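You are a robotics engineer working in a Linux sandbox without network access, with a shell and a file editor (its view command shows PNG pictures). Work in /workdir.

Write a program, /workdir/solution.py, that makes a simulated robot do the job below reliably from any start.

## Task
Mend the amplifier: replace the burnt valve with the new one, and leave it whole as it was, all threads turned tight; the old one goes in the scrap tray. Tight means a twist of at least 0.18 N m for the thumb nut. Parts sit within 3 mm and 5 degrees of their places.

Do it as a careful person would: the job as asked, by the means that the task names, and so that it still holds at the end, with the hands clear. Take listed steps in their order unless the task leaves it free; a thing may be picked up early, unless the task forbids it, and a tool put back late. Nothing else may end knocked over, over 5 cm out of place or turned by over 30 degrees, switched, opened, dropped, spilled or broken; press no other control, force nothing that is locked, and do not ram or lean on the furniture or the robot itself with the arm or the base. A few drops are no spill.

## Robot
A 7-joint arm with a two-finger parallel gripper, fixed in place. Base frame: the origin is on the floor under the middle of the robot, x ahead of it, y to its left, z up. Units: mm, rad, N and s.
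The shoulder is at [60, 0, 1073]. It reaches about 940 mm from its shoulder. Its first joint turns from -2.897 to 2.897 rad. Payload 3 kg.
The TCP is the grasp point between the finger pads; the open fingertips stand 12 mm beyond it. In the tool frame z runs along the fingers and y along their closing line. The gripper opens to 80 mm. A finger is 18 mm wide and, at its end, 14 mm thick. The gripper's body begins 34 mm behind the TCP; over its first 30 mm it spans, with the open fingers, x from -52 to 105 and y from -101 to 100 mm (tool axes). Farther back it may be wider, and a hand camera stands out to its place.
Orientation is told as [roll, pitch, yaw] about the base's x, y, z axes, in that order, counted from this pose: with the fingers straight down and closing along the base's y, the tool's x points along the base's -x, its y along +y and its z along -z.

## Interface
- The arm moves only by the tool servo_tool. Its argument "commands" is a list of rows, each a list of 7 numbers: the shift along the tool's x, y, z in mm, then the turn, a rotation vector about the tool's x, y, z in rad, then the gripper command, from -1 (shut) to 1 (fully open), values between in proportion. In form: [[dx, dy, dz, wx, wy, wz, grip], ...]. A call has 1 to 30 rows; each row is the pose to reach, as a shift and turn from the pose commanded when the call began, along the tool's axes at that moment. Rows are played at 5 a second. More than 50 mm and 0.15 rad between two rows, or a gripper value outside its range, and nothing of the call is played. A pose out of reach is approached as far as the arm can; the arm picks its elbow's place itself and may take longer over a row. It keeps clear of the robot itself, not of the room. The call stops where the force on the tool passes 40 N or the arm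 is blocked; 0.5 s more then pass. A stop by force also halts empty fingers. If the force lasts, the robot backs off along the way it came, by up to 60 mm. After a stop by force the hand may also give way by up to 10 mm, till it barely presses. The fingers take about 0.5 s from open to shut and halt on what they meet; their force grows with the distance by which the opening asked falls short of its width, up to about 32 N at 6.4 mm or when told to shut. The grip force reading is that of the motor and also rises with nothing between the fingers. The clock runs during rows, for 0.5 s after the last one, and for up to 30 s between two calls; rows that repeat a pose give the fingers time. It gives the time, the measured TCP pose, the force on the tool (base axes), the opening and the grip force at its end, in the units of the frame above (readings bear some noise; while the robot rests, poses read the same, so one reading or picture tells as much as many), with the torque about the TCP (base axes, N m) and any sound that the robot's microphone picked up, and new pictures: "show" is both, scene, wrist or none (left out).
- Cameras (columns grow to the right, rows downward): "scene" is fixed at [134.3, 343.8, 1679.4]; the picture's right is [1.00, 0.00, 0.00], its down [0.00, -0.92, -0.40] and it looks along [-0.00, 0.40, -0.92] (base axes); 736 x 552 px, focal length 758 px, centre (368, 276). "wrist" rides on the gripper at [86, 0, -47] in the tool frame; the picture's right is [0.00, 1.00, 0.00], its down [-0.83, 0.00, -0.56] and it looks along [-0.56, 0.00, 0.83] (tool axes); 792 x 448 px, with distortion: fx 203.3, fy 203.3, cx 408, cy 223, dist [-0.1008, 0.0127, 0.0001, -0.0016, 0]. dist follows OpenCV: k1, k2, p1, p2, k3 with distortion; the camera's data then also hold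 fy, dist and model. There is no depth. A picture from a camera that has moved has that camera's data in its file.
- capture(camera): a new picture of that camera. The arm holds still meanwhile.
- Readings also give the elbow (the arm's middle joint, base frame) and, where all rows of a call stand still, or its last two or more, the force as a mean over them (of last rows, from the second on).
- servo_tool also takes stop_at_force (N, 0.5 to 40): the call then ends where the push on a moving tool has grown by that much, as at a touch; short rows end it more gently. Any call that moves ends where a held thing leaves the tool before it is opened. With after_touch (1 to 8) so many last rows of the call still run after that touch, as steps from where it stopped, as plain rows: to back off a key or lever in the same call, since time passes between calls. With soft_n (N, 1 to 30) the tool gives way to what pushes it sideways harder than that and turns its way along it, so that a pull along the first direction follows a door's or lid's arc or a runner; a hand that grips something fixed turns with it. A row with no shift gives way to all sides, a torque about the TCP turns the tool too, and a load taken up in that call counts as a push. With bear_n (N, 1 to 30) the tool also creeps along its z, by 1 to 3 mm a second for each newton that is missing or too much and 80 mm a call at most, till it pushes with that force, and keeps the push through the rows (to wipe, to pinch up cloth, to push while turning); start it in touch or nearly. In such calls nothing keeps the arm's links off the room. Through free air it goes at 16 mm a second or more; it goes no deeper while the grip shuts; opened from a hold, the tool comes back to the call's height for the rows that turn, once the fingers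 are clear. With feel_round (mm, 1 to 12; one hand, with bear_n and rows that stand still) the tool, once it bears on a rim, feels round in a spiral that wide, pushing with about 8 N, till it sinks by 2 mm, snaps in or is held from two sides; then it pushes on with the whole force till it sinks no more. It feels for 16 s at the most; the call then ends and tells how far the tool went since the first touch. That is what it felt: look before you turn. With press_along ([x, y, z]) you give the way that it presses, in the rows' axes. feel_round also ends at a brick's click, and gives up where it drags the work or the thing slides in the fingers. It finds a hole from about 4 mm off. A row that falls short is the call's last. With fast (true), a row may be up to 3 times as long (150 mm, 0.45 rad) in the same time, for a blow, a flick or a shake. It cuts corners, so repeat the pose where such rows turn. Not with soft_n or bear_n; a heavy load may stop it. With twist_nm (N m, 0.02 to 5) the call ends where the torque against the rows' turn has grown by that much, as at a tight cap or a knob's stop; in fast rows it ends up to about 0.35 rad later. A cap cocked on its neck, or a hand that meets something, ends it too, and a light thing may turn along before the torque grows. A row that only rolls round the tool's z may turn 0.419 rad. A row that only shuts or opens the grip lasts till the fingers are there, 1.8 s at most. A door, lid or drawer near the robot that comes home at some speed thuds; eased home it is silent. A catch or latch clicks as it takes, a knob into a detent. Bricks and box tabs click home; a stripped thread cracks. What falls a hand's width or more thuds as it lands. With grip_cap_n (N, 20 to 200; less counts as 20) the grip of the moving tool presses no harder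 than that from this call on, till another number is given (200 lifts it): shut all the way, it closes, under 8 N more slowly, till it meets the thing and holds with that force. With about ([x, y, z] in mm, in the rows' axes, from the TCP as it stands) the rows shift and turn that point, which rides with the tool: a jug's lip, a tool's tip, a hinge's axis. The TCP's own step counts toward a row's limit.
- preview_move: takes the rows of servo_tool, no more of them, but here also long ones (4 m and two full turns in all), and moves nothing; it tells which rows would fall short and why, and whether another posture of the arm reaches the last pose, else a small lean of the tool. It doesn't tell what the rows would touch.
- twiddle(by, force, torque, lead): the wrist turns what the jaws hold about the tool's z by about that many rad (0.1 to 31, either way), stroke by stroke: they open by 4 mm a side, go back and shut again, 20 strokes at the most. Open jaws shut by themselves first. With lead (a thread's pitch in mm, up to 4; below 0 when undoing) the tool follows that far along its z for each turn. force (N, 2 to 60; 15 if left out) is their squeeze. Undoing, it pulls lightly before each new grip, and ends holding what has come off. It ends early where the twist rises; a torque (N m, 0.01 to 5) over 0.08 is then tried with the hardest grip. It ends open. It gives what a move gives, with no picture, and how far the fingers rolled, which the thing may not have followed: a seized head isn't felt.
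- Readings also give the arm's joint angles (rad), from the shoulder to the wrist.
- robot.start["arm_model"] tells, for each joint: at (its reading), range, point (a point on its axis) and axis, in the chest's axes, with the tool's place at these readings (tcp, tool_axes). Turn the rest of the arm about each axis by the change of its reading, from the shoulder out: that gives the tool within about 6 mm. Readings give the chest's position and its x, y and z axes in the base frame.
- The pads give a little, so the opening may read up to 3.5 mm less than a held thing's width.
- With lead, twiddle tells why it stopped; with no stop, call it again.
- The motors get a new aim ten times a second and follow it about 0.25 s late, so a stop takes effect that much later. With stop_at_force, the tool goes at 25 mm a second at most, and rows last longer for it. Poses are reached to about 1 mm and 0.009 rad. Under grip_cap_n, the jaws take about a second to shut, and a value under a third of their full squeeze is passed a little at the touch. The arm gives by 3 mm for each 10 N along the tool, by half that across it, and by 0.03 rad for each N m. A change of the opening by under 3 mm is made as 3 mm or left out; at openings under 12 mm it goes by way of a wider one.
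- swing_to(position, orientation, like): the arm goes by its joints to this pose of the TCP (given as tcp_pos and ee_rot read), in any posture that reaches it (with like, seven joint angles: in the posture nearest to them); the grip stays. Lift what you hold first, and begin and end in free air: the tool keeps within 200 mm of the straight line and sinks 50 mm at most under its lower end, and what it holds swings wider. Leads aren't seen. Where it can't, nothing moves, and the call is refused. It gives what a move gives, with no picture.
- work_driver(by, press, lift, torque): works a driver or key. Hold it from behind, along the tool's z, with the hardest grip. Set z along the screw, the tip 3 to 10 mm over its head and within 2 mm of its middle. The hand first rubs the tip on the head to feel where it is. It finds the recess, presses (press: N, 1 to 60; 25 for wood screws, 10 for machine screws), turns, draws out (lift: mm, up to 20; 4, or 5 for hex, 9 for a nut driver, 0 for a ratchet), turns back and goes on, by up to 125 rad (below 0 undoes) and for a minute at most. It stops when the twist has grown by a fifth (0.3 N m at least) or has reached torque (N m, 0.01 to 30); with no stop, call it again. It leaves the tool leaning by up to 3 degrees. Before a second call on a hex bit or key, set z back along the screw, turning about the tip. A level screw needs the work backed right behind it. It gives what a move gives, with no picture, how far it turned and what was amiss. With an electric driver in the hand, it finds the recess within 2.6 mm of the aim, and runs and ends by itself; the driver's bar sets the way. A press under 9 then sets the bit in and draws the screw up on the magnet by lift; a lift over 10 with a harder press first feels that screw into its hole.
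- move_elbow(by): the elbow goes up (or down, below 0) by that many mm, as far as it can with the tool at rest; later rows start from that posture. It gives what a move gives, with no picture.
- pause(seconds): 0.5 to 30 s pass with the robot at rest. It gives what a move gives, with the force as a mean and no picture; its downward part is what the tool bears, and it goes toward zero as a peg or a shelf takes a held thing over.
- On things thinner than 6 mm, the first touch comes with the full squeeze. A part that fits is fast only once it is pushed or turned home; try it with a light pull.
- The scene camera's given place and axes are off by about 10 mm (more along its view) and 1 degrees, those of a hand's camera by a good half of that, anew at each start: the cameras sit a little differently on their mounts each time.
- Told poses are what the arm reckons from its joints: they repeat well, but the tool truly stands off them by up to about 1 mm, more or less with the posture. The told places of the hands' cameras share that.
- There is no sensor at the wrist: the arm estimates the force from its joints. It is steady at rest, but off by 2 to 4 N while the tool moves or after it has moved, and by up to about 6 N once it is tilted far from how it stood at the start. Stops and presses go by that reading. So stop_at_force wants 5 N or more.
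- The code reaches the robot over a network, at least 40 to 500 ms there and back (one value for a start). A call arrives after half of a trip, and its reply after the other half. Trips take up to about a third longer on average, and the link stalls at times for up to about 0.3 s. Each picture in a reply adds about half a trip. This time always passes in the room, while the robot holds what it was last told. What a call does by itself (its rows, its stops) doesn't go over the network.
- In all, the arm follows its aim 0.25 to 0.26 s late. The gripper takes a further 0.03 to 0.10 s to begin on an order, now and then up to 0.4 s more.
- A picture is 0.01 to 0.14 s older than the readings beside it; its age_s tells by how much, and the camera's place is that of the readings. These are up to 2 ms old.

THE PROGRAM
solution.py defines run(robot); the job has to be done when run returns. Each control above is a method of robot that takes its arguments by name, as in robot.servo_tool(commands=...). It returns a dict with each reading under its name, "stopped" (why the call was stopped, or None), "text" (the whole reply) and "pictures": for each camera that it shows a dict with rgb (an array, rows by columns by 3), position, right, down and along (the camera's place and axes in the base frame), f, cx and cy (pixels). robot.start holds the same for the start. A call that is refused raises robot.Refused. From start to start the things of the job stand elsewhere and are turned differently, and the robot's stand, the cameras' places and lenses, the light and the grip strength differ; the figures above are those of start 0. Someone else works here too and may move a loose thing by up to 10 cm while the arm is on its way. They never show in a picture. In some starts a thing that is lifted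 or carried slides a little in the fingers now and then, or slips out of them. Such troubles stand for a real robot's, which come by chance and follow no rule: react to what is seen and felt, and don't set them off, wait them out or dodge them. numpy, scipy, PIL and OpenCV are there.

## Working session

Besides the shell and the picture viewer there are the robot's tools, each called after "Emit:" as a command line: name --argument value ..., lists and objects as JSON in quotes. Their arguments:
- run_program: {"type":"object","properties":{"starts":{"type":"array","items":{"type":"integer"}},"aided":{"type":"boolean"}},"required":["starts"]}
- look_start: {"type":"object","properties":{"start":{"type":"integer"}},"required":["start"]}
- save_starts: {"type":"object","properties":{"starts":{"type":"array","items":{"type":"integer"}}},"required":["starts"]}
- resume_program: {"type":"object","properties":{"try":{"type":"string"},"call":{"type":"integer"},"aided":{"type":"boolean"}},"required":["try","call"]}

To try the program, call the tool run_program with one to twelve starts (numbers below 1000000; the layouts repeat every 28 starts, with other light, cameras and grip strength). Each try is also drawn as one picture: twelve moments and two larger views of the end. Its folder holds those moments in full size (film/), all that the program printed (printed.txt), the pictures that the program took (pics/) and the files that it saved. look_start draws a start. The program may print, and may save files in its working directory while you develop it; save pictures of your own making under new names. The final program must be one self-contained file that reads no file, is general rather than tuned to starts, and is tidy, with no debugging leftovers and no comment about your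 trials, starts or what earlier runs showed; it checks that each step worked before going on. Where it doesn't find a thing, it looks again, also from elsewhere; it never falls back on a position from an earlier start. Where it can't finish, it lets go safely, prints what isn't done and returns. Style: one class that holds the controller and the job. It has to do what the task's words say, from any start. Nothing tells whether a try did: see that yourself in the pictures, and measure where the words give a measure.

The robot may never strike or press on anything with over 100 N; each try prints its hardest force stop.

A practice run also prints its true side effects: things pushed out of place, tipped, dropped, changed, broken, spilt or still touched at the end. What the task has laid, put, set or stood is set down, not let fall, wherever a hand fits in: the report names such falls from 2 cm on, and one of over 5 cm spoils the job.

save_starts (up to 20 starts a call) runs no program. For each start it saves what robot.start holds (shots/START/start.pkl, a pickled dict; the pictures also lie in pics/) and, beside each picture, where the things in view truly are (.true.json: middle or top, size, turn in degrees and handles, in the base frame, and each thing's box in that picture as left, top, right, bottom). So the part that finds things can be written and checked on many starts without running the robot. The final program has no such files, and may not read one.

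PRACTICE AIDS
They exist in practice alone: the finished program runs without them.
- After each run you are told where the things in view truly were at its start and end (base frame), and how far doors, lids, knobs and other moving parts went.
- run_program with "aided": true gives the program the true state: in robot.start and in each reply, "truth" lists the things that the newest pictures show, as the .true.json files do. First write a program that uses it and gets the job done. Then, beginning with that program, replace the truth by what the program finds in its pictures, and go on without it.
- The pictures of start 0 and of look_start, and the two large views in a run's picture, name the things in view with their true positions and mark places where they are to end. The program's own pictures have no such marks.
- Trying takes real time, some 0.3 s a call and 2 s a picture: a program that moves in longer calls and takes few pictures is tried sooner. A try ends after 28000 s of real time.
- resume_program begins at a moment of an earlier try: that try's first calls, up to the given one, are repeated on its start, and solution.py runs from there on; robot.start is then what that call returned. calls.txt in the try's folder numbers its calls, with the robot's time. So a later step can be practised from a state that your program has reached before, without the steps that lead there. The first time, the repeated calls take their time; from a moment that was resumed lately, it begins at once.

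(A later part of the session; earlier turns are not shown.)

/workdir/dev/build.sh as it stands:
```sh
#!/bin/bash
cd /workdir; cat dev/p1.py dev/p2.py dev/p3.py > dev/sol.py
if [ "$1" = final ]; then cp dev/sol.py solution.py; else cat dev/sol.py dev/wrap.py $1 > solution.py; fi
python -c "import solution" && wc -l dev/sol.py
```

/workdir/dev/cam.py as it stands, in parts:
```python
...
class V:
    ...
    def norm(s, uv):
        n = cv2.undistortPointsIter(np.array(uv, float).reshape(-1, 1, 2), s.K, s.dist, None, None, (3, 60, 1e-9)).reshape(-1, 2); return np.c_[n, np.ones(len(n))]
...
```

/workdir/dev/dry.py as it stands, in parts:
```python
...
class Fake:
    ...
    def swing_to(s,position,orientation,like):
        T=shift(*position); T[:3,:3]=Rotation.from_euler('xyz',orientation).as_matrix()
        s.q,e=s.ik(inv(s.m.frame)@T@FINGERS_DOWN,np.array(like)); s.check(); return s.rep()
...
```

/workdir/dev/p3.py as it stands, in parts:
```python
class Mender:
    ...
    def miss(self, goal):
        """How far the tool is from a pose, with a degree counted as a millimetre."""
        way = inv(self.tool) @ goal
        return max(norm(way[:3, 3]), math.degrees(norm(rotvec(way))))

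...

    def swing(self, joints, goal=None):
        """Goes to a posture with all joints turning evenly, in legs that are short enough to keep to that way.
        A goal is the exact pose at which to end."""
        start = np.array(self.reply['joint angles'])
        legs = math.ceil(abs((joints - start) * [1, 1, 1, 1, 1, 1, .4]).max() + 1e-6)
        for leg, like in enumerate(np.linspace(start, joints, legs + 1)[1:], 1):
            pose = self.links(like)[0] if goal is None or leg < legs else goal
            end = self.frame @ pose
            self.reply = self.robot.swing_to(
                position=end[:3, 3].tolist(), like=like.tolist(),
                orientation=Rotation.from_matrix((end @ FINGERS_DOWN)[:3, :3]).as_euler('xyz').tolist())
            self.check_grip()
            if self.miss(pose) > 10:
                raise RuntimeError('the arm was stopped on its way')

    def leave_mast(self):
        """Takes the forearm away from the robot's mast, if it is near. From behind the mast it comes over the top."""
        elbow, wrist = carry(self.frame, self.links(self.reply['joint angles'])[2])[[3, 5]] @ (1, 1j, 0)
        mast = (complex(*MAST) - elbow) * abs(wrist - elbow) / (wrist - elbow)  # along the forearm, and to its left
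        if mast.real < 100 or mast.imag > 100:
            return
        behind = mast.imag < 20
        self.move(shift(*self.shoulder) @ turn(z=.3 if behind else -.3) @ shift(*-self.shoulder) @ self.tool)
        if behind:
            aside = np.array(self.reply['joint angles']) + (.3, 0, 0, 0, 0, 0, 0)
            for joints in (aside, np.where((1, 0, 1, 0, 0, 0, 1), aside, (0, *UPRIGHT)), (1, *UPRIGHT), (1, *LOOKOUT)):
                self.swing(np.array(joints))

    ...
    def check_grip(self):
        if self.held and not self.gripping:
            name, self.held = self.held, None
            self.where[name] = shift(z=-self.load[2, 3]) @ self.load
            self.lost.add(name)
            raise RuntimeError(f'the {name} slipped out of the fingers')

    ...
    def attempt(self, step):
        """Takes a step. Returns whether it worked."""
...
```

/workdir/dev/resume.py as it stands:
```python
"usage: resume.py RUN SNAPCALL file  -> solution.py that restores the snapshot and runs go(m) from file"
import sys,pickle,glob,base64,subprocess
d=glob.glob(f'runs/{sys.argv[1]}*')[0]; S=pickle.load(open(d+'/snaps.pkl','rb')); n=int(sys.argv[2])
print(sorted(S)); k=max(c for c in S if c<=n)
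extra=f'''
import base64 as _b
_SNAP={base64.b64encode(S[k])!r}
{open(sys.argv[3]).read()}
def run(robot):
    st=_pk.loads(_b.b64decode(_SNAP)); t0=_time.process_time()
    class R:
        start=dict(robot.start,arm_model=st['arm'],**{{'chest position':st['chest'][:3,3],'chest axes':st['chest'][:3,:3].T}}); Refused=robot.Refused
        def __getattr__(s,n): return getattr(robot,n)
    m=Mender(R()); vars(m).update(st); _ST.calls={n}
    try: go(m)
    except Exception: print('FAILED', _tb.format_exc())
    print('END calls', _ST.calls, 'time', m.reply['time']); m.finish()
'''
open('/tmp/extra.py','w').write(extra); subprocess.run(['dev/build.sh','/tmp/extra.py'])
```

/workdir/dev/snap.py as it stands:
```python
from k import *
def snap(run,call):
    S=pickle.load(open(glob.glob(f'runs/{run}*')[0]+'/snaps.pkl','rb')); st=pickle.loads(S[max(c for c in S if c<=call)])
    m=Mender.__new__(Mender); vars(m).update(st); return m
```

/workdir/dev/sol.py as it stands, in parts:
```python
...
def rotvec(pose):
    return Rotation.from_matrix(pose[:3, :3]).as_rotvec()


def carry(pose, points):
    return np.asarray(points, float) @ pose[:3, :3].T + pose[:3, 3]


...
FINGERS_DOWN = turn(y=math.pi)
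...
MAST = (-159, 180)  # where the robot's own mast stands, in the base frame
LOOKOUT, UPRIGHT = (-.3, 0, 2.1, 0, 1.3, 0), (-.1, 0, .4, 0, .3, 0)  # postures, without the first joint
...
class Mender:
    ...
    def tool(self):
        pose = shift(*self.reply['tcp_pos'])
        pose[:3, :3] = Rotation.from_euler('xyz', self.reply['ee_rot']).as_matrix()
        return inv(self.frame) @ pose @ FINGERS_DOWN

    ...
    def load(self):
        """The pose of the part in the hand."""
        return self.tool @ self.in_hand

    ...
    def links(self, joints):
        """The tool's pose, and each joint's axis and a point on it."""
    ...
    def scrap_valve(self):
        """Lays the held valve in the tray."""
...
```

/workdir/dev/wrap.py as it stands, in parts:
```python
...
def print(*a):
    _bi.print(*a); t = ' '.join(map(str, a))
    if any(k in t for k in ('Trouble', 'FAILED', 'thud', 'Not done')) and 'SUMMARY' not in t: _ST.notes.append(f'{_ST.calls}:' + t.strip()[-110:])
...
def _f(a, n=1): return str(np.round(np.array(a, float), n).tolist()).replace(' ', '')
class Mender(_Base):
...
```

```bash
cd /workdir; python - <<'E'
import sys; sys.path.insert(0,'dev')
from snap import *
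for k in range(28):
    st=pickle.load(open(f'shots/{k}/start.pkl','rb')); m=Mender(SimpleNamespace(start=st))
    P=m.links(st['joint angles'])[2]; elbow,wrist=P[[3,5]]@(1,1j,0)
    print(k,st['joint angles'],np.round(st['tcp_pos']),np.round((complex(*MAST)-elbow)*abs(wrist-elbow)/(wrist-elbow)), np.round(st['pictures']['scene']['position']), np.round(st['chest position']))
E
cat runs/04[5-9]_start*/printed.txt | cut -c1-200 | head -90
```

```text
0 [1.108, -0.185, 0.003, 2.246, 0.0, 1.082, 1.112] [ 276.  438. 1084.] (41+276j) [ 134.  344. 1679.] [  -0.    0. 1073.]
1 [1.293, -0.4, 0.033, 2.295, 0.014, 1.246, 1.319] [ 162.  419. 1145.] (168+252j) [-251.  696. 1535.] [  -0.   -0. 1073.]
2 [0.778, -0.464, 0.033, 2.32, 0.014, 1.285, 0.803] [ 342.  300. 1156.] (46+278j) [ 141.  225. 2091.] [   0.   -0. 1073.]
3 [1.033, -0.457, 0.553, 2.377, 0.255, 1.173, 1.438] [  26.  428. 1105.] (212+160j) [  85.  396. 1719.] [  -0.    0. 1073.]
4 [0.002, -0.354, -0.002, 2.175, 0.0, 1.321, 0.0] [ 508.    0. 1176.] (-187+180j) [ 321.  269. 1705.] [   0.    0. 1073.]
5 [0.152, -0.487, 0.026, 2.436, 0.014, 1.192, 0.173] [ 454.   73. 1118.] (-110+211j) [ 115.  333. 2059.] [  -0.    0. 1073.]
6 [1.026, -0.072, 0.031, 2.107, 0.003, 1.107, 1.058] [ 319.  460. 1089.] (-11+279j) [ 326.   79. 1701.] [   0.    0. 1073.]
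7 [1.26, -0.248, 0.023, 2.037, 0.005, 1.351, 1.283] [ 196.  464. 1190.] (108+259j) [ -10.  510. 1713.] [  -0.   -0. 1073.]
8 [0.937, -0.147, 0.003, 2.03, 0.0, 1.258, 0.941] [ 363.  416. 1152.] (-19+283j) [  39.  302. 1692.] [   0.    0. 1073.]
9 [0.108, -0.354, 0.01, 2.251, 0.005, 1.244, 0.119] [ 503.   54. 1146.] (-164+203j) [ 305.  -22. 1712.] [   0.    0. 1073.]
10 [1.358, -0.084, 0.056, 1.934, 0.005, 1.29, 1.414] [ 142.  530. 1161.] (88+243j) [ 192.   92. 2045.] [   0.   -0. 1073.]
11 [0.634, -0.204, 0.012, 2.215, 0.003, 1.133, 0.646] [ 448.  293. 1103.] (-84+274j) [ 129.  424. 1743.] [   0.    0. 1073.]
12 [0.054, -0.527, -0.756, 2.229, -0.363, 1.33, -0.539] [ 352. -333. 1153.] (-234+132j) [ 462.  -35. 1739.] [   0.   -0. 1073.]
13 [1.251, -0.276, 0.026, 2.07, 0.009, 1.347, 1.276] [ 195.  454. 1188.] (115+260j) [ -92.  712. 1697.] [   0.   -0. 1073.]
14 [0.518, -0.368, 0.019, 2.3, 0.007, 1.21, 0.532] [ 437.  226. 1132.] (-60+264j) [ 446.  863. 1462.] [   0.   -0. 1073.]
15 [0.806, -0.309, 0.799, 2.19, 0.237, 1.182, 1.487] [   8.  485. 1112.] (164+153j) [  82.  266. 1716.] [   0.    0. 1073.]
16 [1.15, -0.604, 0.836, 2.215, 0.442, 1.377, 1.801] [-193.  362. 1158.] (297+16j) [ 629.  367. 1640.] [  -0.    0. 1073.]
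17 [-0.03, -0.513, -0.836, 2.288, -0.396, 1.243, -0.665] [ 306. -376. 1116.] (-242+100j) [ 204. -353. 1783.] [   0.    0. 1073.]
18 [1.3, -0.548, -0.173, 2.29, -0.091, 1.393, 1.168] [ 243.  344. 1192.] (167+302j) [ 283.  226. 1768.] [   0.   -0. 1073.]
19 [0.648, -0.267, 0.026, 2.255, 0.009, 1.152, 0.67] [ 426.  293. 1112.] (-56+275j) [-251.  528. 1606.] [   0.   -0. 1073.]
20 [0.726, -0.304, 0.017, 2.257, 0.007, 1.187, 0.742] [ 397.  312. 1125.] (-24+279j) [ 266.  413. 1718.] [  -0.    0. 1073.]
21 [1.339, -0.183, 0.016, 2.142, 0.003, 1.183, 1.354] [ 166.  487. 1123.] (105+252j) [ 405.  304. 1713.] [   0.    0. 1073.]
22 [0.072, -0.794, -0.094, 2.569, -0.066, 1.365, 0.017] [ 374.  -16. 1148.] (-51+200j) [ 347.  345. 1696.] [  -0.    0. 1073.]
23 [-0.127, -0.349, -0.024, 2.19, -0.009, 1.302, -0.147] [ 504.  -69. 1168.] (-213+148j) [ 327.   91. 1756.] [   0.   -0. 1073.]
24 [1.115, -0.185, 0.429, 2.128, 0.082, 1.185, 1.504] [  60.  503. 1122.] (142+202j) [  39.  445. 1720.] [   0.    0. 1073.]
25 [1.929, -0.009, 0.07, 1.799, 0.002, 1.349, 1.998] [-173.  510. 1179.] (175+124j) [ -68.  463. 1782.] [  -0.   -0. 1073.]
26 [-1.091, -0.522, -0.04, 2.29, -0.019, 1.375, -1.122] [ 224. -359. 1187.] (-171-114j) [ 571.   92. 2053.] [  -0.    0. 1073.]
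27 [0.902, -0.518, -0.075, 2.428, -0.04, 1.23, 0.852] [ 329.  286. 1131.] (73+294j) [  38.  499. 1719.] [  -0.    0. 1073.]
{'position': array([  79.5,  412. , 1806. ]), 'right': array([ 0.9576, -0.288 ,  0.    ]), 'down': array([-0.277 , -0.9209, -0.2741]), 'along': array([ 0.079 ,  0.2625, -0.9617]), 'f': 758.3, 'cx': 36
time: 0.0
tcp_pos: [-157.9, 369.9, 1192.9]
ee_rot: [0.002, 0.002, 0.0]
force: [0.0, 0.0, 0.0]
moment: [0.0, 0.0, 0.0]
grip_width: 80.0
grasp_force: 0.0
joint angles: [0.988, -0.702, 0.831, 2.155, 0.499, 1.51, 1.651]
elbow: [-80.0, -101.1, 1350.1]
chest position: [0.2, 0.0, 1073.0]
chest axes: [[1.0, 0.0, 0.0], [0.0, 1.0, 0.0], [0.0, 0.0, 1.0]]
(100, 0, 0) would fall short: row 1 (row 1: the arm would meet the robot's body; short by 11.0 mm and 0.0 rad; no clear posture reaches the last pose from here; it does with the tool turned by [-0.262
(-100, 0, 0) every row is in reach
(0, 100, 0) every row is in reach
(0, -100, 0) would fall short: row 1 (row 1: the arm would meet the robot's body; short by 67.0 mm and 0.0 rad; no clear posture reaches the last pose from here; it does with the tool turned by [-0.52
(0, 0, 100) would fall short: row 1 (row 1: the arm would meet the robot's body; short by 33.0 mm and 0.0 rad; no clear posture reaches the last pose from here; it does with the tool turned by [0.0, -
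(0, 0, -100) every row is in reach
(0, 200, -100) would fall short: row 1 (row 1: the arm would meet the robot's body; short by 22.0 mm and 0.0 rad; another posture of the arm reaches the last pose)
(190, 270, -140) would fall short: row 1 (row 1: the arm would meet the robot's body; short by 154.0 mm and 0.0 rad; another posture of the arm reaches the last pose)
(300, 100, -100) would fall short: row 1 (row 1: the arm would meet the robot's body; short by 237.0 mm and 0.0 rad; another posture of the arm reaches the last pose)
0 t0 > find_amplifier []
servo_tool [20.35,34.49,-14.89,0.0,0.0,0.0,1.0] -> [-177.7, 404.4, 1208.2] [0.0, 0.0, 0.0] [0.588, -0.873, 1.021, 1.976, 0.719, 1.688, 1.497] [-157.0, -60.0, 1309.2] None
servo_tool [20.28,34.48,-15.0,0.0,-0.0,-0.0,1.0] -> [-198.2, 438.8, 1222.8] [0.0, 0.0, 0.002] [0.332, -0.993, 1.084, 1.791, 0.874, 1.836, 1.438] [-194.0, -9.9, 1277.9] None
servo_tool [20.23,34.51,-15.0,0.0,0.0,-0.0,1.0] -> [-218.3, 473.0, 1238.1] [0.0, 0.0, 0.002] [0.169, -0.988, 1.152, 1.602, 0.937, 1.899, 1.473] [-194.1, 33.0, 1275.3] None
servo_tool [20.23,34.51,-15.0,0.0,0.0,-0.0,1.0] -> [-238.5, 507.6, 1253.2] [0.0, 0.0, 0.0] [-0.033, -1.035, 1.176, 1.377, 1.068, 2.007, 1.508] [-192.9, 85.1, 1262.0] None
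Trouble: the arm was stopped on its way.
                                                                                                                                                                                                        
66.96227179625531 [-0.415, -0.565, 1.246, 1.981, 0.546, 1.393, 2.07] [-42.9, 131.0, 1354.0]
74.39604462422953 [-0.414, -0.564, 1.244, 1.983, 0.545, 1.391, 2.07] [-42.9, 130.0, 1353.9]
92.38352268259622 [-0.431, -0.578, 1.255, 1.974, 0.552, 1.405, 2.072] [-45.0, 133.9, 1352.0]
74.72650860786918 [-0.007, -0.997, 1.318, 1.471, 1.005, 1.836, 1.552] [-194.0, 81.9, 1262.0]
81.36897950381 [-0.007, -0.997, 1.318, 1.471, 1.005, 1.836, 1.552] [-194.0, 81.9, 1262.0]
98.20811345007279 [-0.007, -0.997, 1.318, 1.471, 1.005, 1.836, 1.552] [-194.0, 81.9, 1262.0]
(300, 450, 1350.0) -1.1 -0.5 [0.716, 0.367, 0.031, 1.072, 0.991, 2.405, -1.92]
(420, 100, 1350.0) -1.1 0 [0.061, 0.185, 0.014, 1.227, 0.49, 2.784, -2.588]
ok [1.45,-0.6,0.84,2.22,0.44,1.38,1.8] [1.431, -0.618, 0.85, 2.213, 0.452, 1.384, 1.792] [-289.0, 270.7, 1158.1] None [0.9, 1.0, 0.3]
no [1.43,-0.45,0.85,1.61,0.3,1.02,1.79] it found no way there; nothing moved
ok [1.43,-0.27,0.85,1.0,0.15,0.66,1.79] [1.382, -0.288, 0.867, 1.002, 0.194, 0.667, 1.777] [-348.5, 241.3, 1809.9] None [0.7, -1.3, -3.6]
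ok [1.43,-0.1,0.85,0.4,0.0,0.3,1.79] [1.281, -0.143, 0.846, 0.422, 0.222, 0.298, 1.724] [-97.7, 76.9, 1999.7] None [0.0, -0.6, -2.2]
ok [1.14,-0.12,0.42,0.41,0.11,0.3,0.86] [1.155, -0.127, 0.407, 0.421, 0.105, 0.297, 0.869] [16.9, 126.1, 2007.0] None [-1.3, 0.1, -1.8]
ok [1.0,-0.1,0.0,0.4,0.0,0.3,0.0] [0.979, -0.122, 0.014, 0.442, 0.016, 0.281, -0.007] [130.0, 108.9, 2007.8] None [-1.3, 1.1, -1.2]
ok [0.99,-0.11,0.01,0.96,0.01,0.6,-0.0] [0.939, -0.117, 0.049, 0.97, 0.017, 0.592, -0.007] [316.9, 398.9, 1824.6] None [-2.6, 2.2, 0.6]
ok [0.99,-0.11,0.0,1.48,0.01,0.93,-0.0] [0.892, -0.108, 0.098, 1.478, 0.021, 0.929, -0.007] [396.2, 522.3, 1480.4] None [-0.8, 1.5, -0.2]
ok [1.0,-0.1,0.0,2.0,0.0,1.25,0.0] [0.853, -0.101, 0.141, 2.002, 0.016, 1.25, -0.009] [344.2, 443.3, 1141.5] None [2.0, 1.1, 0.1]
no [1.29,-0.7,0.83,2.15,0.5,1.51,1.65] it found no way there; nothing moved
servo [1.021, -0.737, 0.862, 2.147, 0.536, 1.531, 1.712] [-192.0, 349.9, 1193.0] [-83.0, -114.0, 1343.2]
no [1.32,-0.74,0.86,2.15,0.54,1.53,1.71] it found no way there; nothing moved
servo [1.059, -0.773, 0.888, 2.138, 0.574, 1.555, 1.773] [-225.0, 325.9, 1192.9] [-86.0, -128.9, 1334.9]
ok [1.36,-0.77,0.89,2.14,0.57,1.56,1.77] [1.351, -0.785, 0.89, 2.14, 0.581, 1.559, 1.77] [-307.8, 227.6, 1193.3] None [0.2, 0.0, 0.7]
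ok [1.35,-0.56,0.89,1.56,0.39,1.14,1.77] [1.33, -0.569, 0.894, 1.557, 0.414, 1.147, 1.754] [-420.1, 272.5, 1485.1] None [0.2, -2.4, 0.5]
ok [1.35,-0.33,0.89,0.98,0.19,0.72,1.77] [1.328, -0.34, 0.89, 0.986, 0.236, 0.716, 1.751] [-355.7, 213.7, 1810.3] None [2.1, -3.1, 1.5]
ok [1.35,-0.1,0.89,0.4,0.0,0.3,1.77] [1.189, -0.117, 0.963, 0.389, 0.127, 0.311, 1.733] [-97.5, 83.7, 1999.2] None [1.9, -3.3, 2.6]
ok [1.09,-0.11,0.48,0.39,0.06,0.31,0.87] [1.063, -0.11, 0.497, 0.393, 0.079, 0.311, 0.869] [14.3, 130.6, 2005.7] None [1.5, -4.3, 3.6]
ok [1.0,-0.1,0.0,0.4,0.0,0.3,0.0] [0.894, -0.122, 0.061, 0.438, 0.056, 0.284, -0.012] [130.3, 109.0, 2007.5] None [1.9, -4.2, 3.0]
ok [0.93,-0.11,0.04,0.96,0.04,0.61,-0.01] [0.862, -0.119, 0.098, 0.967, 0.054, 0.595, -0.016] [322.7, 393.2, 1825.5] None [-0.7, -0.5, 3.1]
ok [0.96,-0.11,0.02,1.48,0.02,0.93,-0.0] [0.826, -0.11, 0.148, 1.48, 0.037, 0.929, -0.012] [400.5, 519.3, 1480.6] None [-1.2, -0.2, 1.0]
ok [1.0,-0.1,0.0,2.0,0.0,1.25,0.0] [0.951, -0.101, 0.049, 2.002, 0.002, 1.248, 0.0] [344.3, 443.3, 1141.0] None [0.8, 0.8, 2.1]
```

```bash
cd /workdir; cat > /tmp/go.py <<'E'
def go(m):
    sw=m.robot.r.swing_to
    orig=Mender.swing
    def swing(s,joints,goal=None):
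        print('swing',s.reply['joint angles'],_f(joints,2),_f(s.tool[:3,3]),_f(goal[:3,3]))
        try: orig(s,joints,goal)
        except s.robot.Refused:
            way=inv(s.tool)@goal; way=np.r_[way[:3,3],rotvec(way)]
            print(s.robot.preview_move(commands=[[*map(float,way),0.]])['text'])
            end=s.frame@goal
            for like in (joints.tolist(),None):
                try:
                    r=s.robot.swing_to(position=end[:3,3].tolist(),orientation=Rotation.from_matrix((end@FINGERS_DOWN)[:3,:3]).as_euler('xyz').tolist(),**({'like':like} if like else {}))
                    print('ok',like,r['joint angles']); break
                except s.robot.Refused: pass
            raise
    Mender.swing=swing
    m.scrap_valve()
E
python dev/resume.py 055_start16 109 /tmp/go.py | tail -1
```

```text
[0, 27, 54, 65, 79, 87, 109, 113, 114, 120, 131, 147, 155, 172, 217, 236, 253, 276, 300]
```

Emit:
resume_program --try "055_start16" --call 109 --aided true

```text
start 16: the program ran to its end; ended at 381 s after 7 calls; force stops 0; side effects: va burnt is still touched; picture: runs/057_start16/film.png
truly, at the start (base frame, mm): valve cage middle [90.0, 656.0, 844.0], turned 0.0 degrees; rectifier middle [54.0, 656.0, 828.0], turned 0.0 degrees; new valve middle [149.0, 535.0, 755.0], turned -15.0 degrees; thumb nut middle [90.0, 656.0, 898.0], turned 0.0 degrees; burnt valve middle [126.0, 656.0, 833.0], turned 0.0 degrees; scrap top [345.0, 703.0, 744.0], turned 0.0 degrees
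truly, at the end (base frame, mm): valve cage middle [-14.0, 542.0, 786.0], turned -90.0 degrees; rectifier middle [54.0, 656.0, 828.0], turned 0.0 degrees; new valve middle [149.0, 535.0, 755.0], turned -15.0 degrees; thumb nut middle [46.0, 520.0, 748.0], turned 170.0 degrees; burnt valve middle [354.0, 704.0, 981.0], turned -93.0 degrees; scrap top [345.0, 703.0, 744.0], turned 0.0 degrees; scrap tray middle [345.0, 703.0, 755.0], turned 0.0 degrees; valve holder middle [310.0, 558.0, 749.0], turned 0.0 degrees; leaflet middle [243.0, 991.0, 873.0], turned 9.0 degrees; amplifier chassis middle [90.0, 691.0, 821.0], turned 0.0 degrees
109 t371 > scrap_valve []
   110 measure_load burnt valve share 0.90 moved [0.7,0.0,-0.1] [0.0,0.0,0.0] w 26.9 err [1.4,-0.4,1.6] tilt 1 vs 0.3
swing [1.1, 0.44, 0.136, 2.018, 1.759, 1.173, 0.661] [1.13,0.9,0.0,0.91,0.09,1.37,-2.03] [36.5,0.4,242.3] [283.9,46.8,241.8]
   refused swing_to it found no way there; nothing moved from [1.122, 0.67, 0.058, 1.463, 0.929, 1.276, -0.679] to [1.13,0.9,0.0,0.91,0.09,1.37,-2.03] [375.3,703.2,983.1]
every row is in reach
   refused swing_to it found no way there; nothing moved from [1.122, 0.67, 0.058, 1.463, 0.929, 1.276, -0.679] to [1.13,0.9,0.0,0.91,0.09,1.37,-2.03] [375.3,703.2,983.1]
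ok None [0.941, 0.925, 0.363, 0.915, -0.197, 1.375, -1.923]
FAILED Traceback (most recent call last):
  File "solution.py", line 1651, in run
    try: go(m)
         ~~^^^
  File "solution.py", line 1643, in go
    m.scrap_valve()
    ~~~~~~~~~~~~~^^
  File "solution.py", line 1592, in w
    try: r = base(s, *a, **k)
             ~~~~^^^^^^^^^^^^
  File "solution.py", line 1322, in scrap_valve
    self.lay_down(goal, 42, 'tray')
    ~~~~~~~~~~~~~^^^^^^^^^^^^^^^^^^
  File "solution.py", line 1042, in lay_down
    self.travel(shift(z=45) @ goal, within=.8)
    ~~~~~~~~~~~^^^^^^^^^^^^^^^^^^^^^^^^^^^^^^^
  File "solution.py", line 733, in travel
    if not self.cross_to(goal, joints):
           ~~~~~~~~~~~~~^^^^^^^^^^^^^^
  File "solution.py", line 724, in cross_to
    self.swing(tops[1][1], tops[1][0])
    ~~~~~~~~~~^^^^^^^^^^^^^^^^^^^^^^^^
  File "solution.py", line 1631, in swing
    try: orig(s,joints,goal)
         ~~~~^^^^^^^^^^^^^^^
  File "solution.py", line 682, in swing
    self.reply = self.robot.swing_to(
                 ~~~~~~~~~~~~~~~~~~~^
        position=end[:3, 3].tolist(), like=like.tolist(),
        ^^^^^^^^^^^^^^^^^^^^^^^^^^^^^^^^^^^^^^^^^^^^^^^^^
        orientation=Rotation.from_matrix((end @ FINGERS_DOWN)[:3, :3]).as_euler('xyz').tolist())
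        ^^^^^^^^^^^^^^^^^^^^^^^^^^^^^^^^^^^^^^^^^^^^^^^^^^^^^^^^^^^^^^^^^^^^^^^^^^^^^^^^^^^^^^^^
  File "solution.py", line 1554, in f
    try: r = getattr(s.r, name)(**kw)
             ~~~~~~~~~~~~~~~~~~^^^^^^
           ~~~~~~~~~~~~^^
Refused: it found no way there; nothing moved

END calls 116 time 376.6
```

```bash
cd /workdir; grep -c "refused" runs/0[345]*/printed.txt | grep -v ":0"; grep -h -B3 "refused swing" runs/03*/printed.txt runs/04[0-3]*/printed.txt | grep -v refused | grep ">" | sort | uniq -c | sort -rn | head -20; ls dev/old; grep -n -A28 "def swing" runs/043_start57/solution.py
```

```text
runs/033_start56/printed.txt:225
runs/033_start60/printed.txt:4
runs/036_start56/printed.txt:5
runs/043_start56/printed.txt:25
runs/055_start16/printed.txt:1
runs/055_start56/printed.txt:3
runs/056_start56/printed.txt:3
runs/057_start16/printed.txt:3
      2 0 t0 > find_amplifier []
      1 99 t80 > recover []
      1 93 t75 > find_amplifier []
      1 92 t56 > find_amplifier []
      1 9 t12 > find_amplifier []
      1 87 t71 > find_amplifier []
      1 86 t70 > recover []
      1 81 t56 > find_amplifier []
      1 80 t66 > find_amplifier []
      1 80 t40 > recover []
      1 8 t11 > recover []
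      1 74 t61 > find_amplifier []
      1 73 t60 > recover []
      1 69 t40 > find_amplifier []
      1 67 t56 > find_amplifier []
      1 61 t51 > find_amplifier []
      1 60 t50 > recover []
      1 58 t40 > find_amplifier []
      1 57 t25 > recover []
      1 54 t46 > find_amplifier []
p1.py
p2.py
p2_031.py
p3.py
p3_031.py
p3_ctx4.py
wrap.py
673:    def swing(self, goal, joints):
674-        """Goes to a posture with all joints turning evenly, in legs that are short enough to keep to that way.
675-        Where the robot refuses a leg, the arm raises its elbow and the tool follows the same way in straight steps."""
676-        start = np.array(self.reply['joint angles'])
677-        legs = math.ceil(abs((joints - start) * [1, 1, 1, 1, 1, 1, .4]).max() + 1e-6)
678-        postures = np.linspace(start, joints, 4 * legs + 1)[1:]
679-        poses = np.array([self.links(posture)[0] for posture in postures[:-1]] + [goal])
680-        for like, steps in zip(postures[3::4], np.split(poses, legs)):
681-            end = self.frame @ steps[-1]
682-            try:
683-                self.reply = self.robot.swing_to(
684-                    position=end[:3, 3].tolist(), like=like.tolist(),
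685-                    orientation=Rotation.from_matrix((end @ FINGERS_DOWN)[:3, :3]).as_euler('xyz').tolist())
686-            except self.robot.Refused:
687-                self.reply = self.robot.move_elbow(by=200)
688-                all(map(self.move, steps))
689-            self.check_grip()
690-            if self.miss(steps[-1]) > 10:
691-                raise RuntimeError('the arm was stopped on its way')
692-
693-    def cross_to(self, goal, joints):
694-        """Goes up and swings over to above a pose, at the lowest height that clears everything.
695-        Returns whether there was such a way."""
696-        blocks, points = self.obstacles() + [BENCH], hand_points(self.reply['grip_width'])[::3]
697-        if self.held:
698-            points = np.vstack([points, carry(self.in_hand, skin(PARTS[self.held].blocks, 10))])
699-        lowest = min(self.tool[2, 3], goal[2, 3])
700-        ends = [(self.tool, self.reply['joint angles']), (goal, joints)]
701-        tops = list(ends)
```

```bash
cd /workdir; grep -n -B4 -A2 "refused" runs/033_start60/printed.txt | cut -c1-160 | head -40; python - <<'E'
import sys; sys.path.insert(0,'dev')
from snap import *
m=snap('055_start16',109); m.frame=np.eye(4)
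a=np.array([1.122, 0.67, 0.058, 1.463, 0.929, 1.276, -0.679]); b=np.array([1.13,0.9,0.0,0.91,0.09,1.37,-2.03])
for q in np.linspace(a,b,6):
    T,ax,P=m.links(q); print(q.round(2),T[:3,3].round(),P[3].round(),P[5].round(), norm(P[5]-P[1]).round())
print(m.limits)
E
```

```text
19-   39 correct bias [1.7,0.7,1.4]
20-   ! 43 twiddle it has come off its thread and is still held [] [556.1, 209.9, 917.7] 24.8
21-   43 twiddle [-0.1,0.1,177.2] ('it has come off its thread and is still held', 3.665) w 24.8
22-44 t288 > park []
23:   refused swing_to it found no way there; nothing moved
24:   refused swing_to it found no way there; nothing moved
25:   refused swing_to it found no way there; nothing moved
26:   refused swing_to it found no way there; nothing moved
27-   57 feel False at [115.2,-135.3,29.1] goal [115.0,-135.0,29.0] F [0.2, -0.7, 2.6]
28-   59 feel True at [114.9,-134.6,17.5] goal [115.0,-135.0,5.0] F [0.1, -0.5, 1.7]
[ 1.12  0.67  0.06  1.46  0.93  1.28 -0.68] [203. 697. 976.] [ 169.  237. 1270.] [ 309.  578. 1135.] 633.0
[ 1.12  0.72  0.05  1.35  0.76  1.29 -0.95] [231. 700. 972.] [ 173.  245. 1257.] [ 321.  591. 1147.] 651.0
[ 1.13  0.76  0.03  1.24  0.59  1.31 -1.22] [262. 703. 970.] [ 177.  252. 1245.] [ 332.  603. 1159.] 666.0
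[ 1.13  0.81  0.02  1.13  0.43  1.33 -1.49] [298. 705. 970.] [ 181.  259. 1232.] [ 341.  612. 1171.] 680.0
[ 1.13  0.85  0.01  1.02  0.26  1.35 -1.76] [335. 705. 975.] [ 184.  265. 1218.] [ 349.  620. 1182.] 692.0
[ 1.13  0.9   0.    0.91  0.09  1.37 -2.03] [374. 705. 985.] [ 187.  270. 1205.] [ 355.  625. 1194.] 702.0
[[-2.86  2.86]
 [-1.73  1.73]
 [-2.86  2.86]
 [ 0.1   3.04]
 [-2.86  2.86]
 [-0.58  3.12]
 [-3.65  2.08]]
```

```bash
cd /workdir; python - <<'E'
s=open('dev/p3.py').read()
old=s[s.index("    def swing(self"):s.index("    def leave_mast(self")]
new='''    def swing(self, joints, goal=None):
        """Goes to a posture with all joints turning evenly, in legs that are short enough to keep to that way.
        Where the robot refuses a leg, the tool follows it in straight steps. A goal is the exact pose to end at."""
        start = np.array(self.reply['joint angles'])
        legs = math.ceil(abs((joints - start) * [1, 1, 1, 1, 1, 1, .4]).max() + 1e-6)
        postures = np.linspace(start, joints, 4 * legs + 1)[1:]
        poses = np.array([self.links(posture)[0] for posture in postures])
        if goal is not None:
            poses[-1] = goal
        for like, steps in zip(postures[3::4], np.split(poses, legs)):
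            end = self.frame @ steps[-1]
            try:
                self.reply = self.robot.swing_to(
                    position=end[:3, 3].tolist(), like=like.tolist(),
                    orientation=Rotation.from_matrix((end @ FINGERS_DOWN)[:3, :3]).as_euler('xyz').tolist())
            except self.robot.Refused:
                all(map(self.move, steps))
            self.check_grip()
            if self.miss(steps[-1]) > 10:
                raise RuntimeError('the arm was stopped on its way')

'''
s=s.replace(old,new).replace("behind = mast.imag < 20","behind = mast.imag < 50")
open('dev/p3.py','w').write(s)
E
cat > /tmp/x.py <<'E'
def run(robot):
    m = Mender(robot)
    for k in range(3):
        elbow, wrist = carry(m.frame, m.links(m.reply['joint angles'])[2])[[3, 5]] @ (1, 1j, 0)
        print(m.reply['joint angles'], m.reply['tcp_pos'], np.round((complex(*MAST) - elbow) * abs(wrist - elbow) / (wrist - elbow)))
        m.attempt(m.leave_mast); print('after', m.reply['joint angles'])
        if m.attempt(lambda: m.swing(np.array((1.4, *LOOKOUT)))): break
E
dev/build.sh /tmp/x.py
```

```text
1523 dev/sol.py
```

Emit:
run_program --starts '[56,16]' --aided true

```text
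start 56: the program ran to its end; ended at 20 s after 9 calls; force stops 0; side effects: none; picture: runs/058_start56/film.png
truly, at the start (base frame, mm): valve cage middle [40.0, 706.0, 844.0], turned 0.0 degrees; rectifier middle [4.0, 706.0, 828.0], turned 0.0 degrees; new valve middle [121.0, 600.0, 755.0], turned -27.0 degrees; thumb nut middle [40.0, 706.0, 898.0], turned 0.0 degrees; burnt valve middle [76.0, 706.0, 833.0], turned 0.0 degrees; scrap top [295.0, 753.0, 744.0], turned 0.0 degrees
truly, at the end (base frame, mm): valve cage middle [40.0, 706.0, 844.0], turned 0.0 degrees; rectifier middle [4.0, 706.0, 828.0], turned 0.0 degrees; new valve middle [121.0, 600.0, 755.0], turned -27.0 degrees; thumb nut middle [40.0, 706.0, 898.0], turned 0.0 degrees; burnt valve middle [76.0, 706.0, 833.0], turned 0.0 degrees; scrap top [295.0, 753.0, 744.0], turned 0.0 degrees
[0.988, -0.702, 0.831, 2.155, 0.499, 1.51, 1.651] [-157.9, 369.9, 1192.9] (291+27j)
after [0.937, -0.298, 0.054, 2.096, 0.019, 1.302, -0.019]

start 16: the program ran to its end; ended at 20 s after 9 calls; force stops 0; side effects: none; picture: runs/058_start16/film.png
truly, at the start (base frame, mm): valve cage middle [90.0, 656.0, 844.0], turned 0.0 degrees; rectifier middle [54.0, 656.0, 828.0], turned 0.0 degrees; new valve middle [149.0, 535.0, 755.0], turned -15.0 degrees; thumb nut middle [90.0, 656.0, 898.0], turned 0.0 degrees; burnt valve middle [126.0, 656.0, 833.0], turned 0.0 degrees; scrap top [345.0, 703.0, 744.0], turned 0.0 degrees
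truly, at the end (base frame, mm): valve cage middle [90.0, 656.0, 844.0], turned 0.0 degrees; rectifier middle [54.0, 656.0, 828.0], turned 0.0 degrees; new valve middle [149.0, 535.0, 755.0], turned -15.0 degrees; thumb nut middle [90.0, 656.0, 898.0], turned 0.0 degrees; burnt valve middle [126.0, 656.0, 833.0], turned 0.0 degrees; scrap top [345.0, 703.0, 744.0], turned 0.0 degrees
[1.15, -0.604, 0.836, 2.215, 0.442, 1.377, 1.801] [-193.2, 362.2, 1157.7] (297+16j)
after [0.965, -0.305, 0.031, 2.105, 0.012, 1.297, -0.012]
```

Emit:
save_starts --starts '[1000,1001,1002,1003,1004,1005,1006,1007,1008,1009,1010,1011,1012,1013,1014,1015,1016,1017,1018,1019]'

```text
shots/1000: start.pkl, pics/000_scene.true.json, pics/000_wrist.true.json
shots/1001: start.pkl, pics/000_scene.true.json, pics/000_wrist.true.json
shots/1002: start.pkl, pics/000_scene.true.json, pics/000_wrist.true.json
shots/1003: start.pkl, pics/000_scene.true.json, pics/000_wrist.true.json
shots/1004: start.pkl, pics/000_scene.true.json, pics/000_wrist.true.json
shots/1005: start.pkl, pics/000_scene.true.json, pics/000_wrist.true.json
shots/1006: start.pkl, pics/000_scene.true.json, pics/000_wrist.true.json
shots/1007: start.pkl, pics/000_scene.true.json, pics/000_wrist.true.json
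shots/1008: start.pkl, pics/000_scene.true.json, pics/000_wrist.true.json
shots/1009: start.pkl, pics/000_scene.true.json, pics/000_wrist.true.json
shots/1010: start.pkl, pics/000_scene.true.json, pics/000_wrist.true.json
shots/1011: start.pkl, pics/000_scene.true.json, pics/000_wrist.true.json
shots/1012: start.pkl, pics/000_scene.true.json, pics/000_wrist.true.json
shots/1013: start.pkl, pics/000_scene.true.json, pics/000_wrist.true.json
shots/1014: start.pkl, pics/000_scene.true.json, pics/000_wrist.true.json
shots/1015: start.pkl, pics/000_scene.true.json, pics/000_wrist.true.json
shots/1016: start.pkl, pics/000_scene.true.json, pics/000_wrist.true.json
shots/1017: start.pkl, pics/000_scene.true.json, pics/000_wrist.true.json
shots/1018: start.pkl, pics/000_scene.true.json, pics/000_wrist.true.json
shots/1019: start.pkl, pics/000_scene.true.json, pics/000_wrist.true.json
```

Emit:
save_starts --starts '[1020,1021,1022,1023,1024,1025,1026,1027,1028,1029,1030,1031,1032,1033,1034,1035,1036,1037,1038,1039]'

```text
shots/1020: start.pkl, pics/000_scene.true.json, pics/000_wrist.true.json
shots/1021: start.pkl, pics/000_scene.true.json, pics/000_wrist.true.json
shots/1022: start.pkl, pics/000_scene.true.json, pics/000_wrist.true.json
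shots/1023: start.pkl, pics/000_scene.true.json, pics/000_wrist.true.json
shots/1024: start.pkl, pics/000_scene.true.json, pics/000_wrist.true.json
shots/1025: start.pkl, pics/000_scene.true.json, pics/000_wrist.true.json
shots/1026: start.pkl, pics/000_scene.true.json, pics/000_wrist.true.json
shots/1027: start.pkl, pics/000_scene.true.json, pics/000_wrist.true.json
shots/1028: start.pkl, pics/000_scene.true.json, pics/000_wrist.true.json
shots/1029: start.pkl, pics/000_scene.true.json, pics/000_wrist.true.json
shots/1030: start.pkl, pics/000_scene.true.json, pics/000_wrist.true.json
shots/1031: start.pkl, pics/000_scene.true.json, pics/000_wrist.true.json
shots/1032: start.pkl, pics/000_scene.true.json, pics/000_wrist.true.json
shots/1033: start.pkl, pics/000_scene.true.json, pics/000_wrist.true.json
shots/1034: start.pkl, pics/000_scene.true.json, pics/000_wrist.true.json
shots/1035: start.pkl, pics/000_scene.true.json, pics/000_wrist.true.json
shots/1036: start.pkl, pics/000_scene.true.json, pics/000_wrist.true.json
shots/1037: start.pkl, pics/000_scene.true.json, pics/000_wrist.true.json
shots/1038: start.pkl, pics/000_scene.true.json, pics/000_wrist.true.json
shots/1039: start.pkl, pics/000_scene.true.json, pics/000_wrist.true.json
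```

Emit:
save_starts --starts '[1040,1041,1042,1043,1044,1045,1046,1047,1048,1049,1050,1051,1052,1053,1054,1055,1056,1057,1058,1059]'

```text
shots/1040: start.pkl, pics/000_scene.true.json, pics/000_wrist.true.json
shots/1041: start.pkl, pics/000_scene.true.json, pics/000_wrist.true.json
shots/1042: start.pkl, pics/000_scene.true.json, pics/000_wrist.true.json
shots/1043: start.pkl, pics/000_scene.true.json, pics/000_wrist.true.json
shots/1044: start.pkl, pics/000_scene.true.json, pics/000_wrist.true.json
shots/1045: start.pkl, pics/000_scene.true.json, pics/000_wrist.true.json
shots/1046: start.pkl, pics/000_scene.true.json, pics/000_wrist.true.json
shots/1047: start.pkl, pics/000_scene.true.json, pics/000_wrist.true.json
shots/1048: start.pkl, pics/000_scene.true.json, pics/000_wrist.true.json
shots/1049: start.pkl, pics/000_scene.true.json, pics/000_wrist.true.json
shots/1050: start.pkl, pics/000_scene.true.json, pics/000_wrist.true.json
shots/1051: start.pkl, pics/000_scene.true.json, pics/000_wrist.true.json
shots/1052: start.pkl, pics/000_scene.true.json, pics/000_wrist.true.json
shots/1053: start.pkl, pics/000_scene.true.json, pics/000_wrist.true.json
shots/1054: start.pkl, pics/000_scene.true.json, pics/000_wrist.true.json
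shots/1055: start.pkl, pics/000_scene.true.json, pics/000_wrist.true.json
shots/1056: start.pkl, pics/000_scene.true.json, pics/000_wrist.true.json
shots/1057: start.pkl, pics/000_scene.true.json, pics/000_wrist.true.json
shots/1058: start.pkl, pics/000_scene.true.json, pics/000_wrist.true.json
shots/1059: start.pkl, pics/000_scene.true.json, pics/000_wrist.true.json
```

Emit:
save_starts --starts '[1060,1061,1062,1063,1064,1065,1066,1067,1068,1069,1070,1071,1072,1073,1074,1075,1076,1077,1078,1079]'

```text
shots/1060: start.pkl, pics/000_scene.true.json, pics/000_wrist.true.json
shots/1061: start.pkl, pics/000_scene.true.json, pics/000_wrist.true.json
shots/1062: start.pkl, pics/000_scene.true.json, pics/000_wrist.true.json
shots/1063: start.pkl, pics/000_scene.true.json, pics/000_wrist.true.json
shots/1064: start.pkl, pics/000_scene.true.json, pics/000_wrist.true.json
shots/1065: start.pkl, pics/000_scene.true.json, pics/000_wrist.true.json
shots/1066: start.pkl, pics/000_scene.true.json, pics/000_wrist.true.json
shots/1067: start.pkl, pics/000_scene.true.json, pics/000_wrist.true.json
shots/1068: start.pkl, pics/000_scene.true.json, pics/000_wrist.true.json
shots/1069: start.pkl, pics/000_scene.true.json, pics/000_wrist.true.json
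shots/1070: start.pkl, pics/000_scene.true.json, pics/000_wrist.true.json
shots/1071: start.pkl, pics/000_scene.true.json, pics/000_wrist.true.json
shots/1072: start.pkl, pics/000_scene.true.json, pics/000_wrist.true.json
shots/1073: start.pkl, pics/000_scene.true.json, pics/000_wrist.true.json
shots/1074: start.pkl, pics/000_scene.true.json, pics/000_wrist.true.json
shots/1075: start.pkl, pics/000_scene.true.json, pics/000_wrist.true.json
shots/1076: start.pkl, pics/000_scene.true.json, pics/000_wrist.true.json
shots/1077: start.pkl, pics/000_scene.true.json, pics/000_wrist.true.json
shots/1078: start.pkl, pics/000_scene.true.json, pics/000_wrist.true.json
shots/1079: start.pkl, pics/000_scene.true.json, pics/000_wrist.true.json
```

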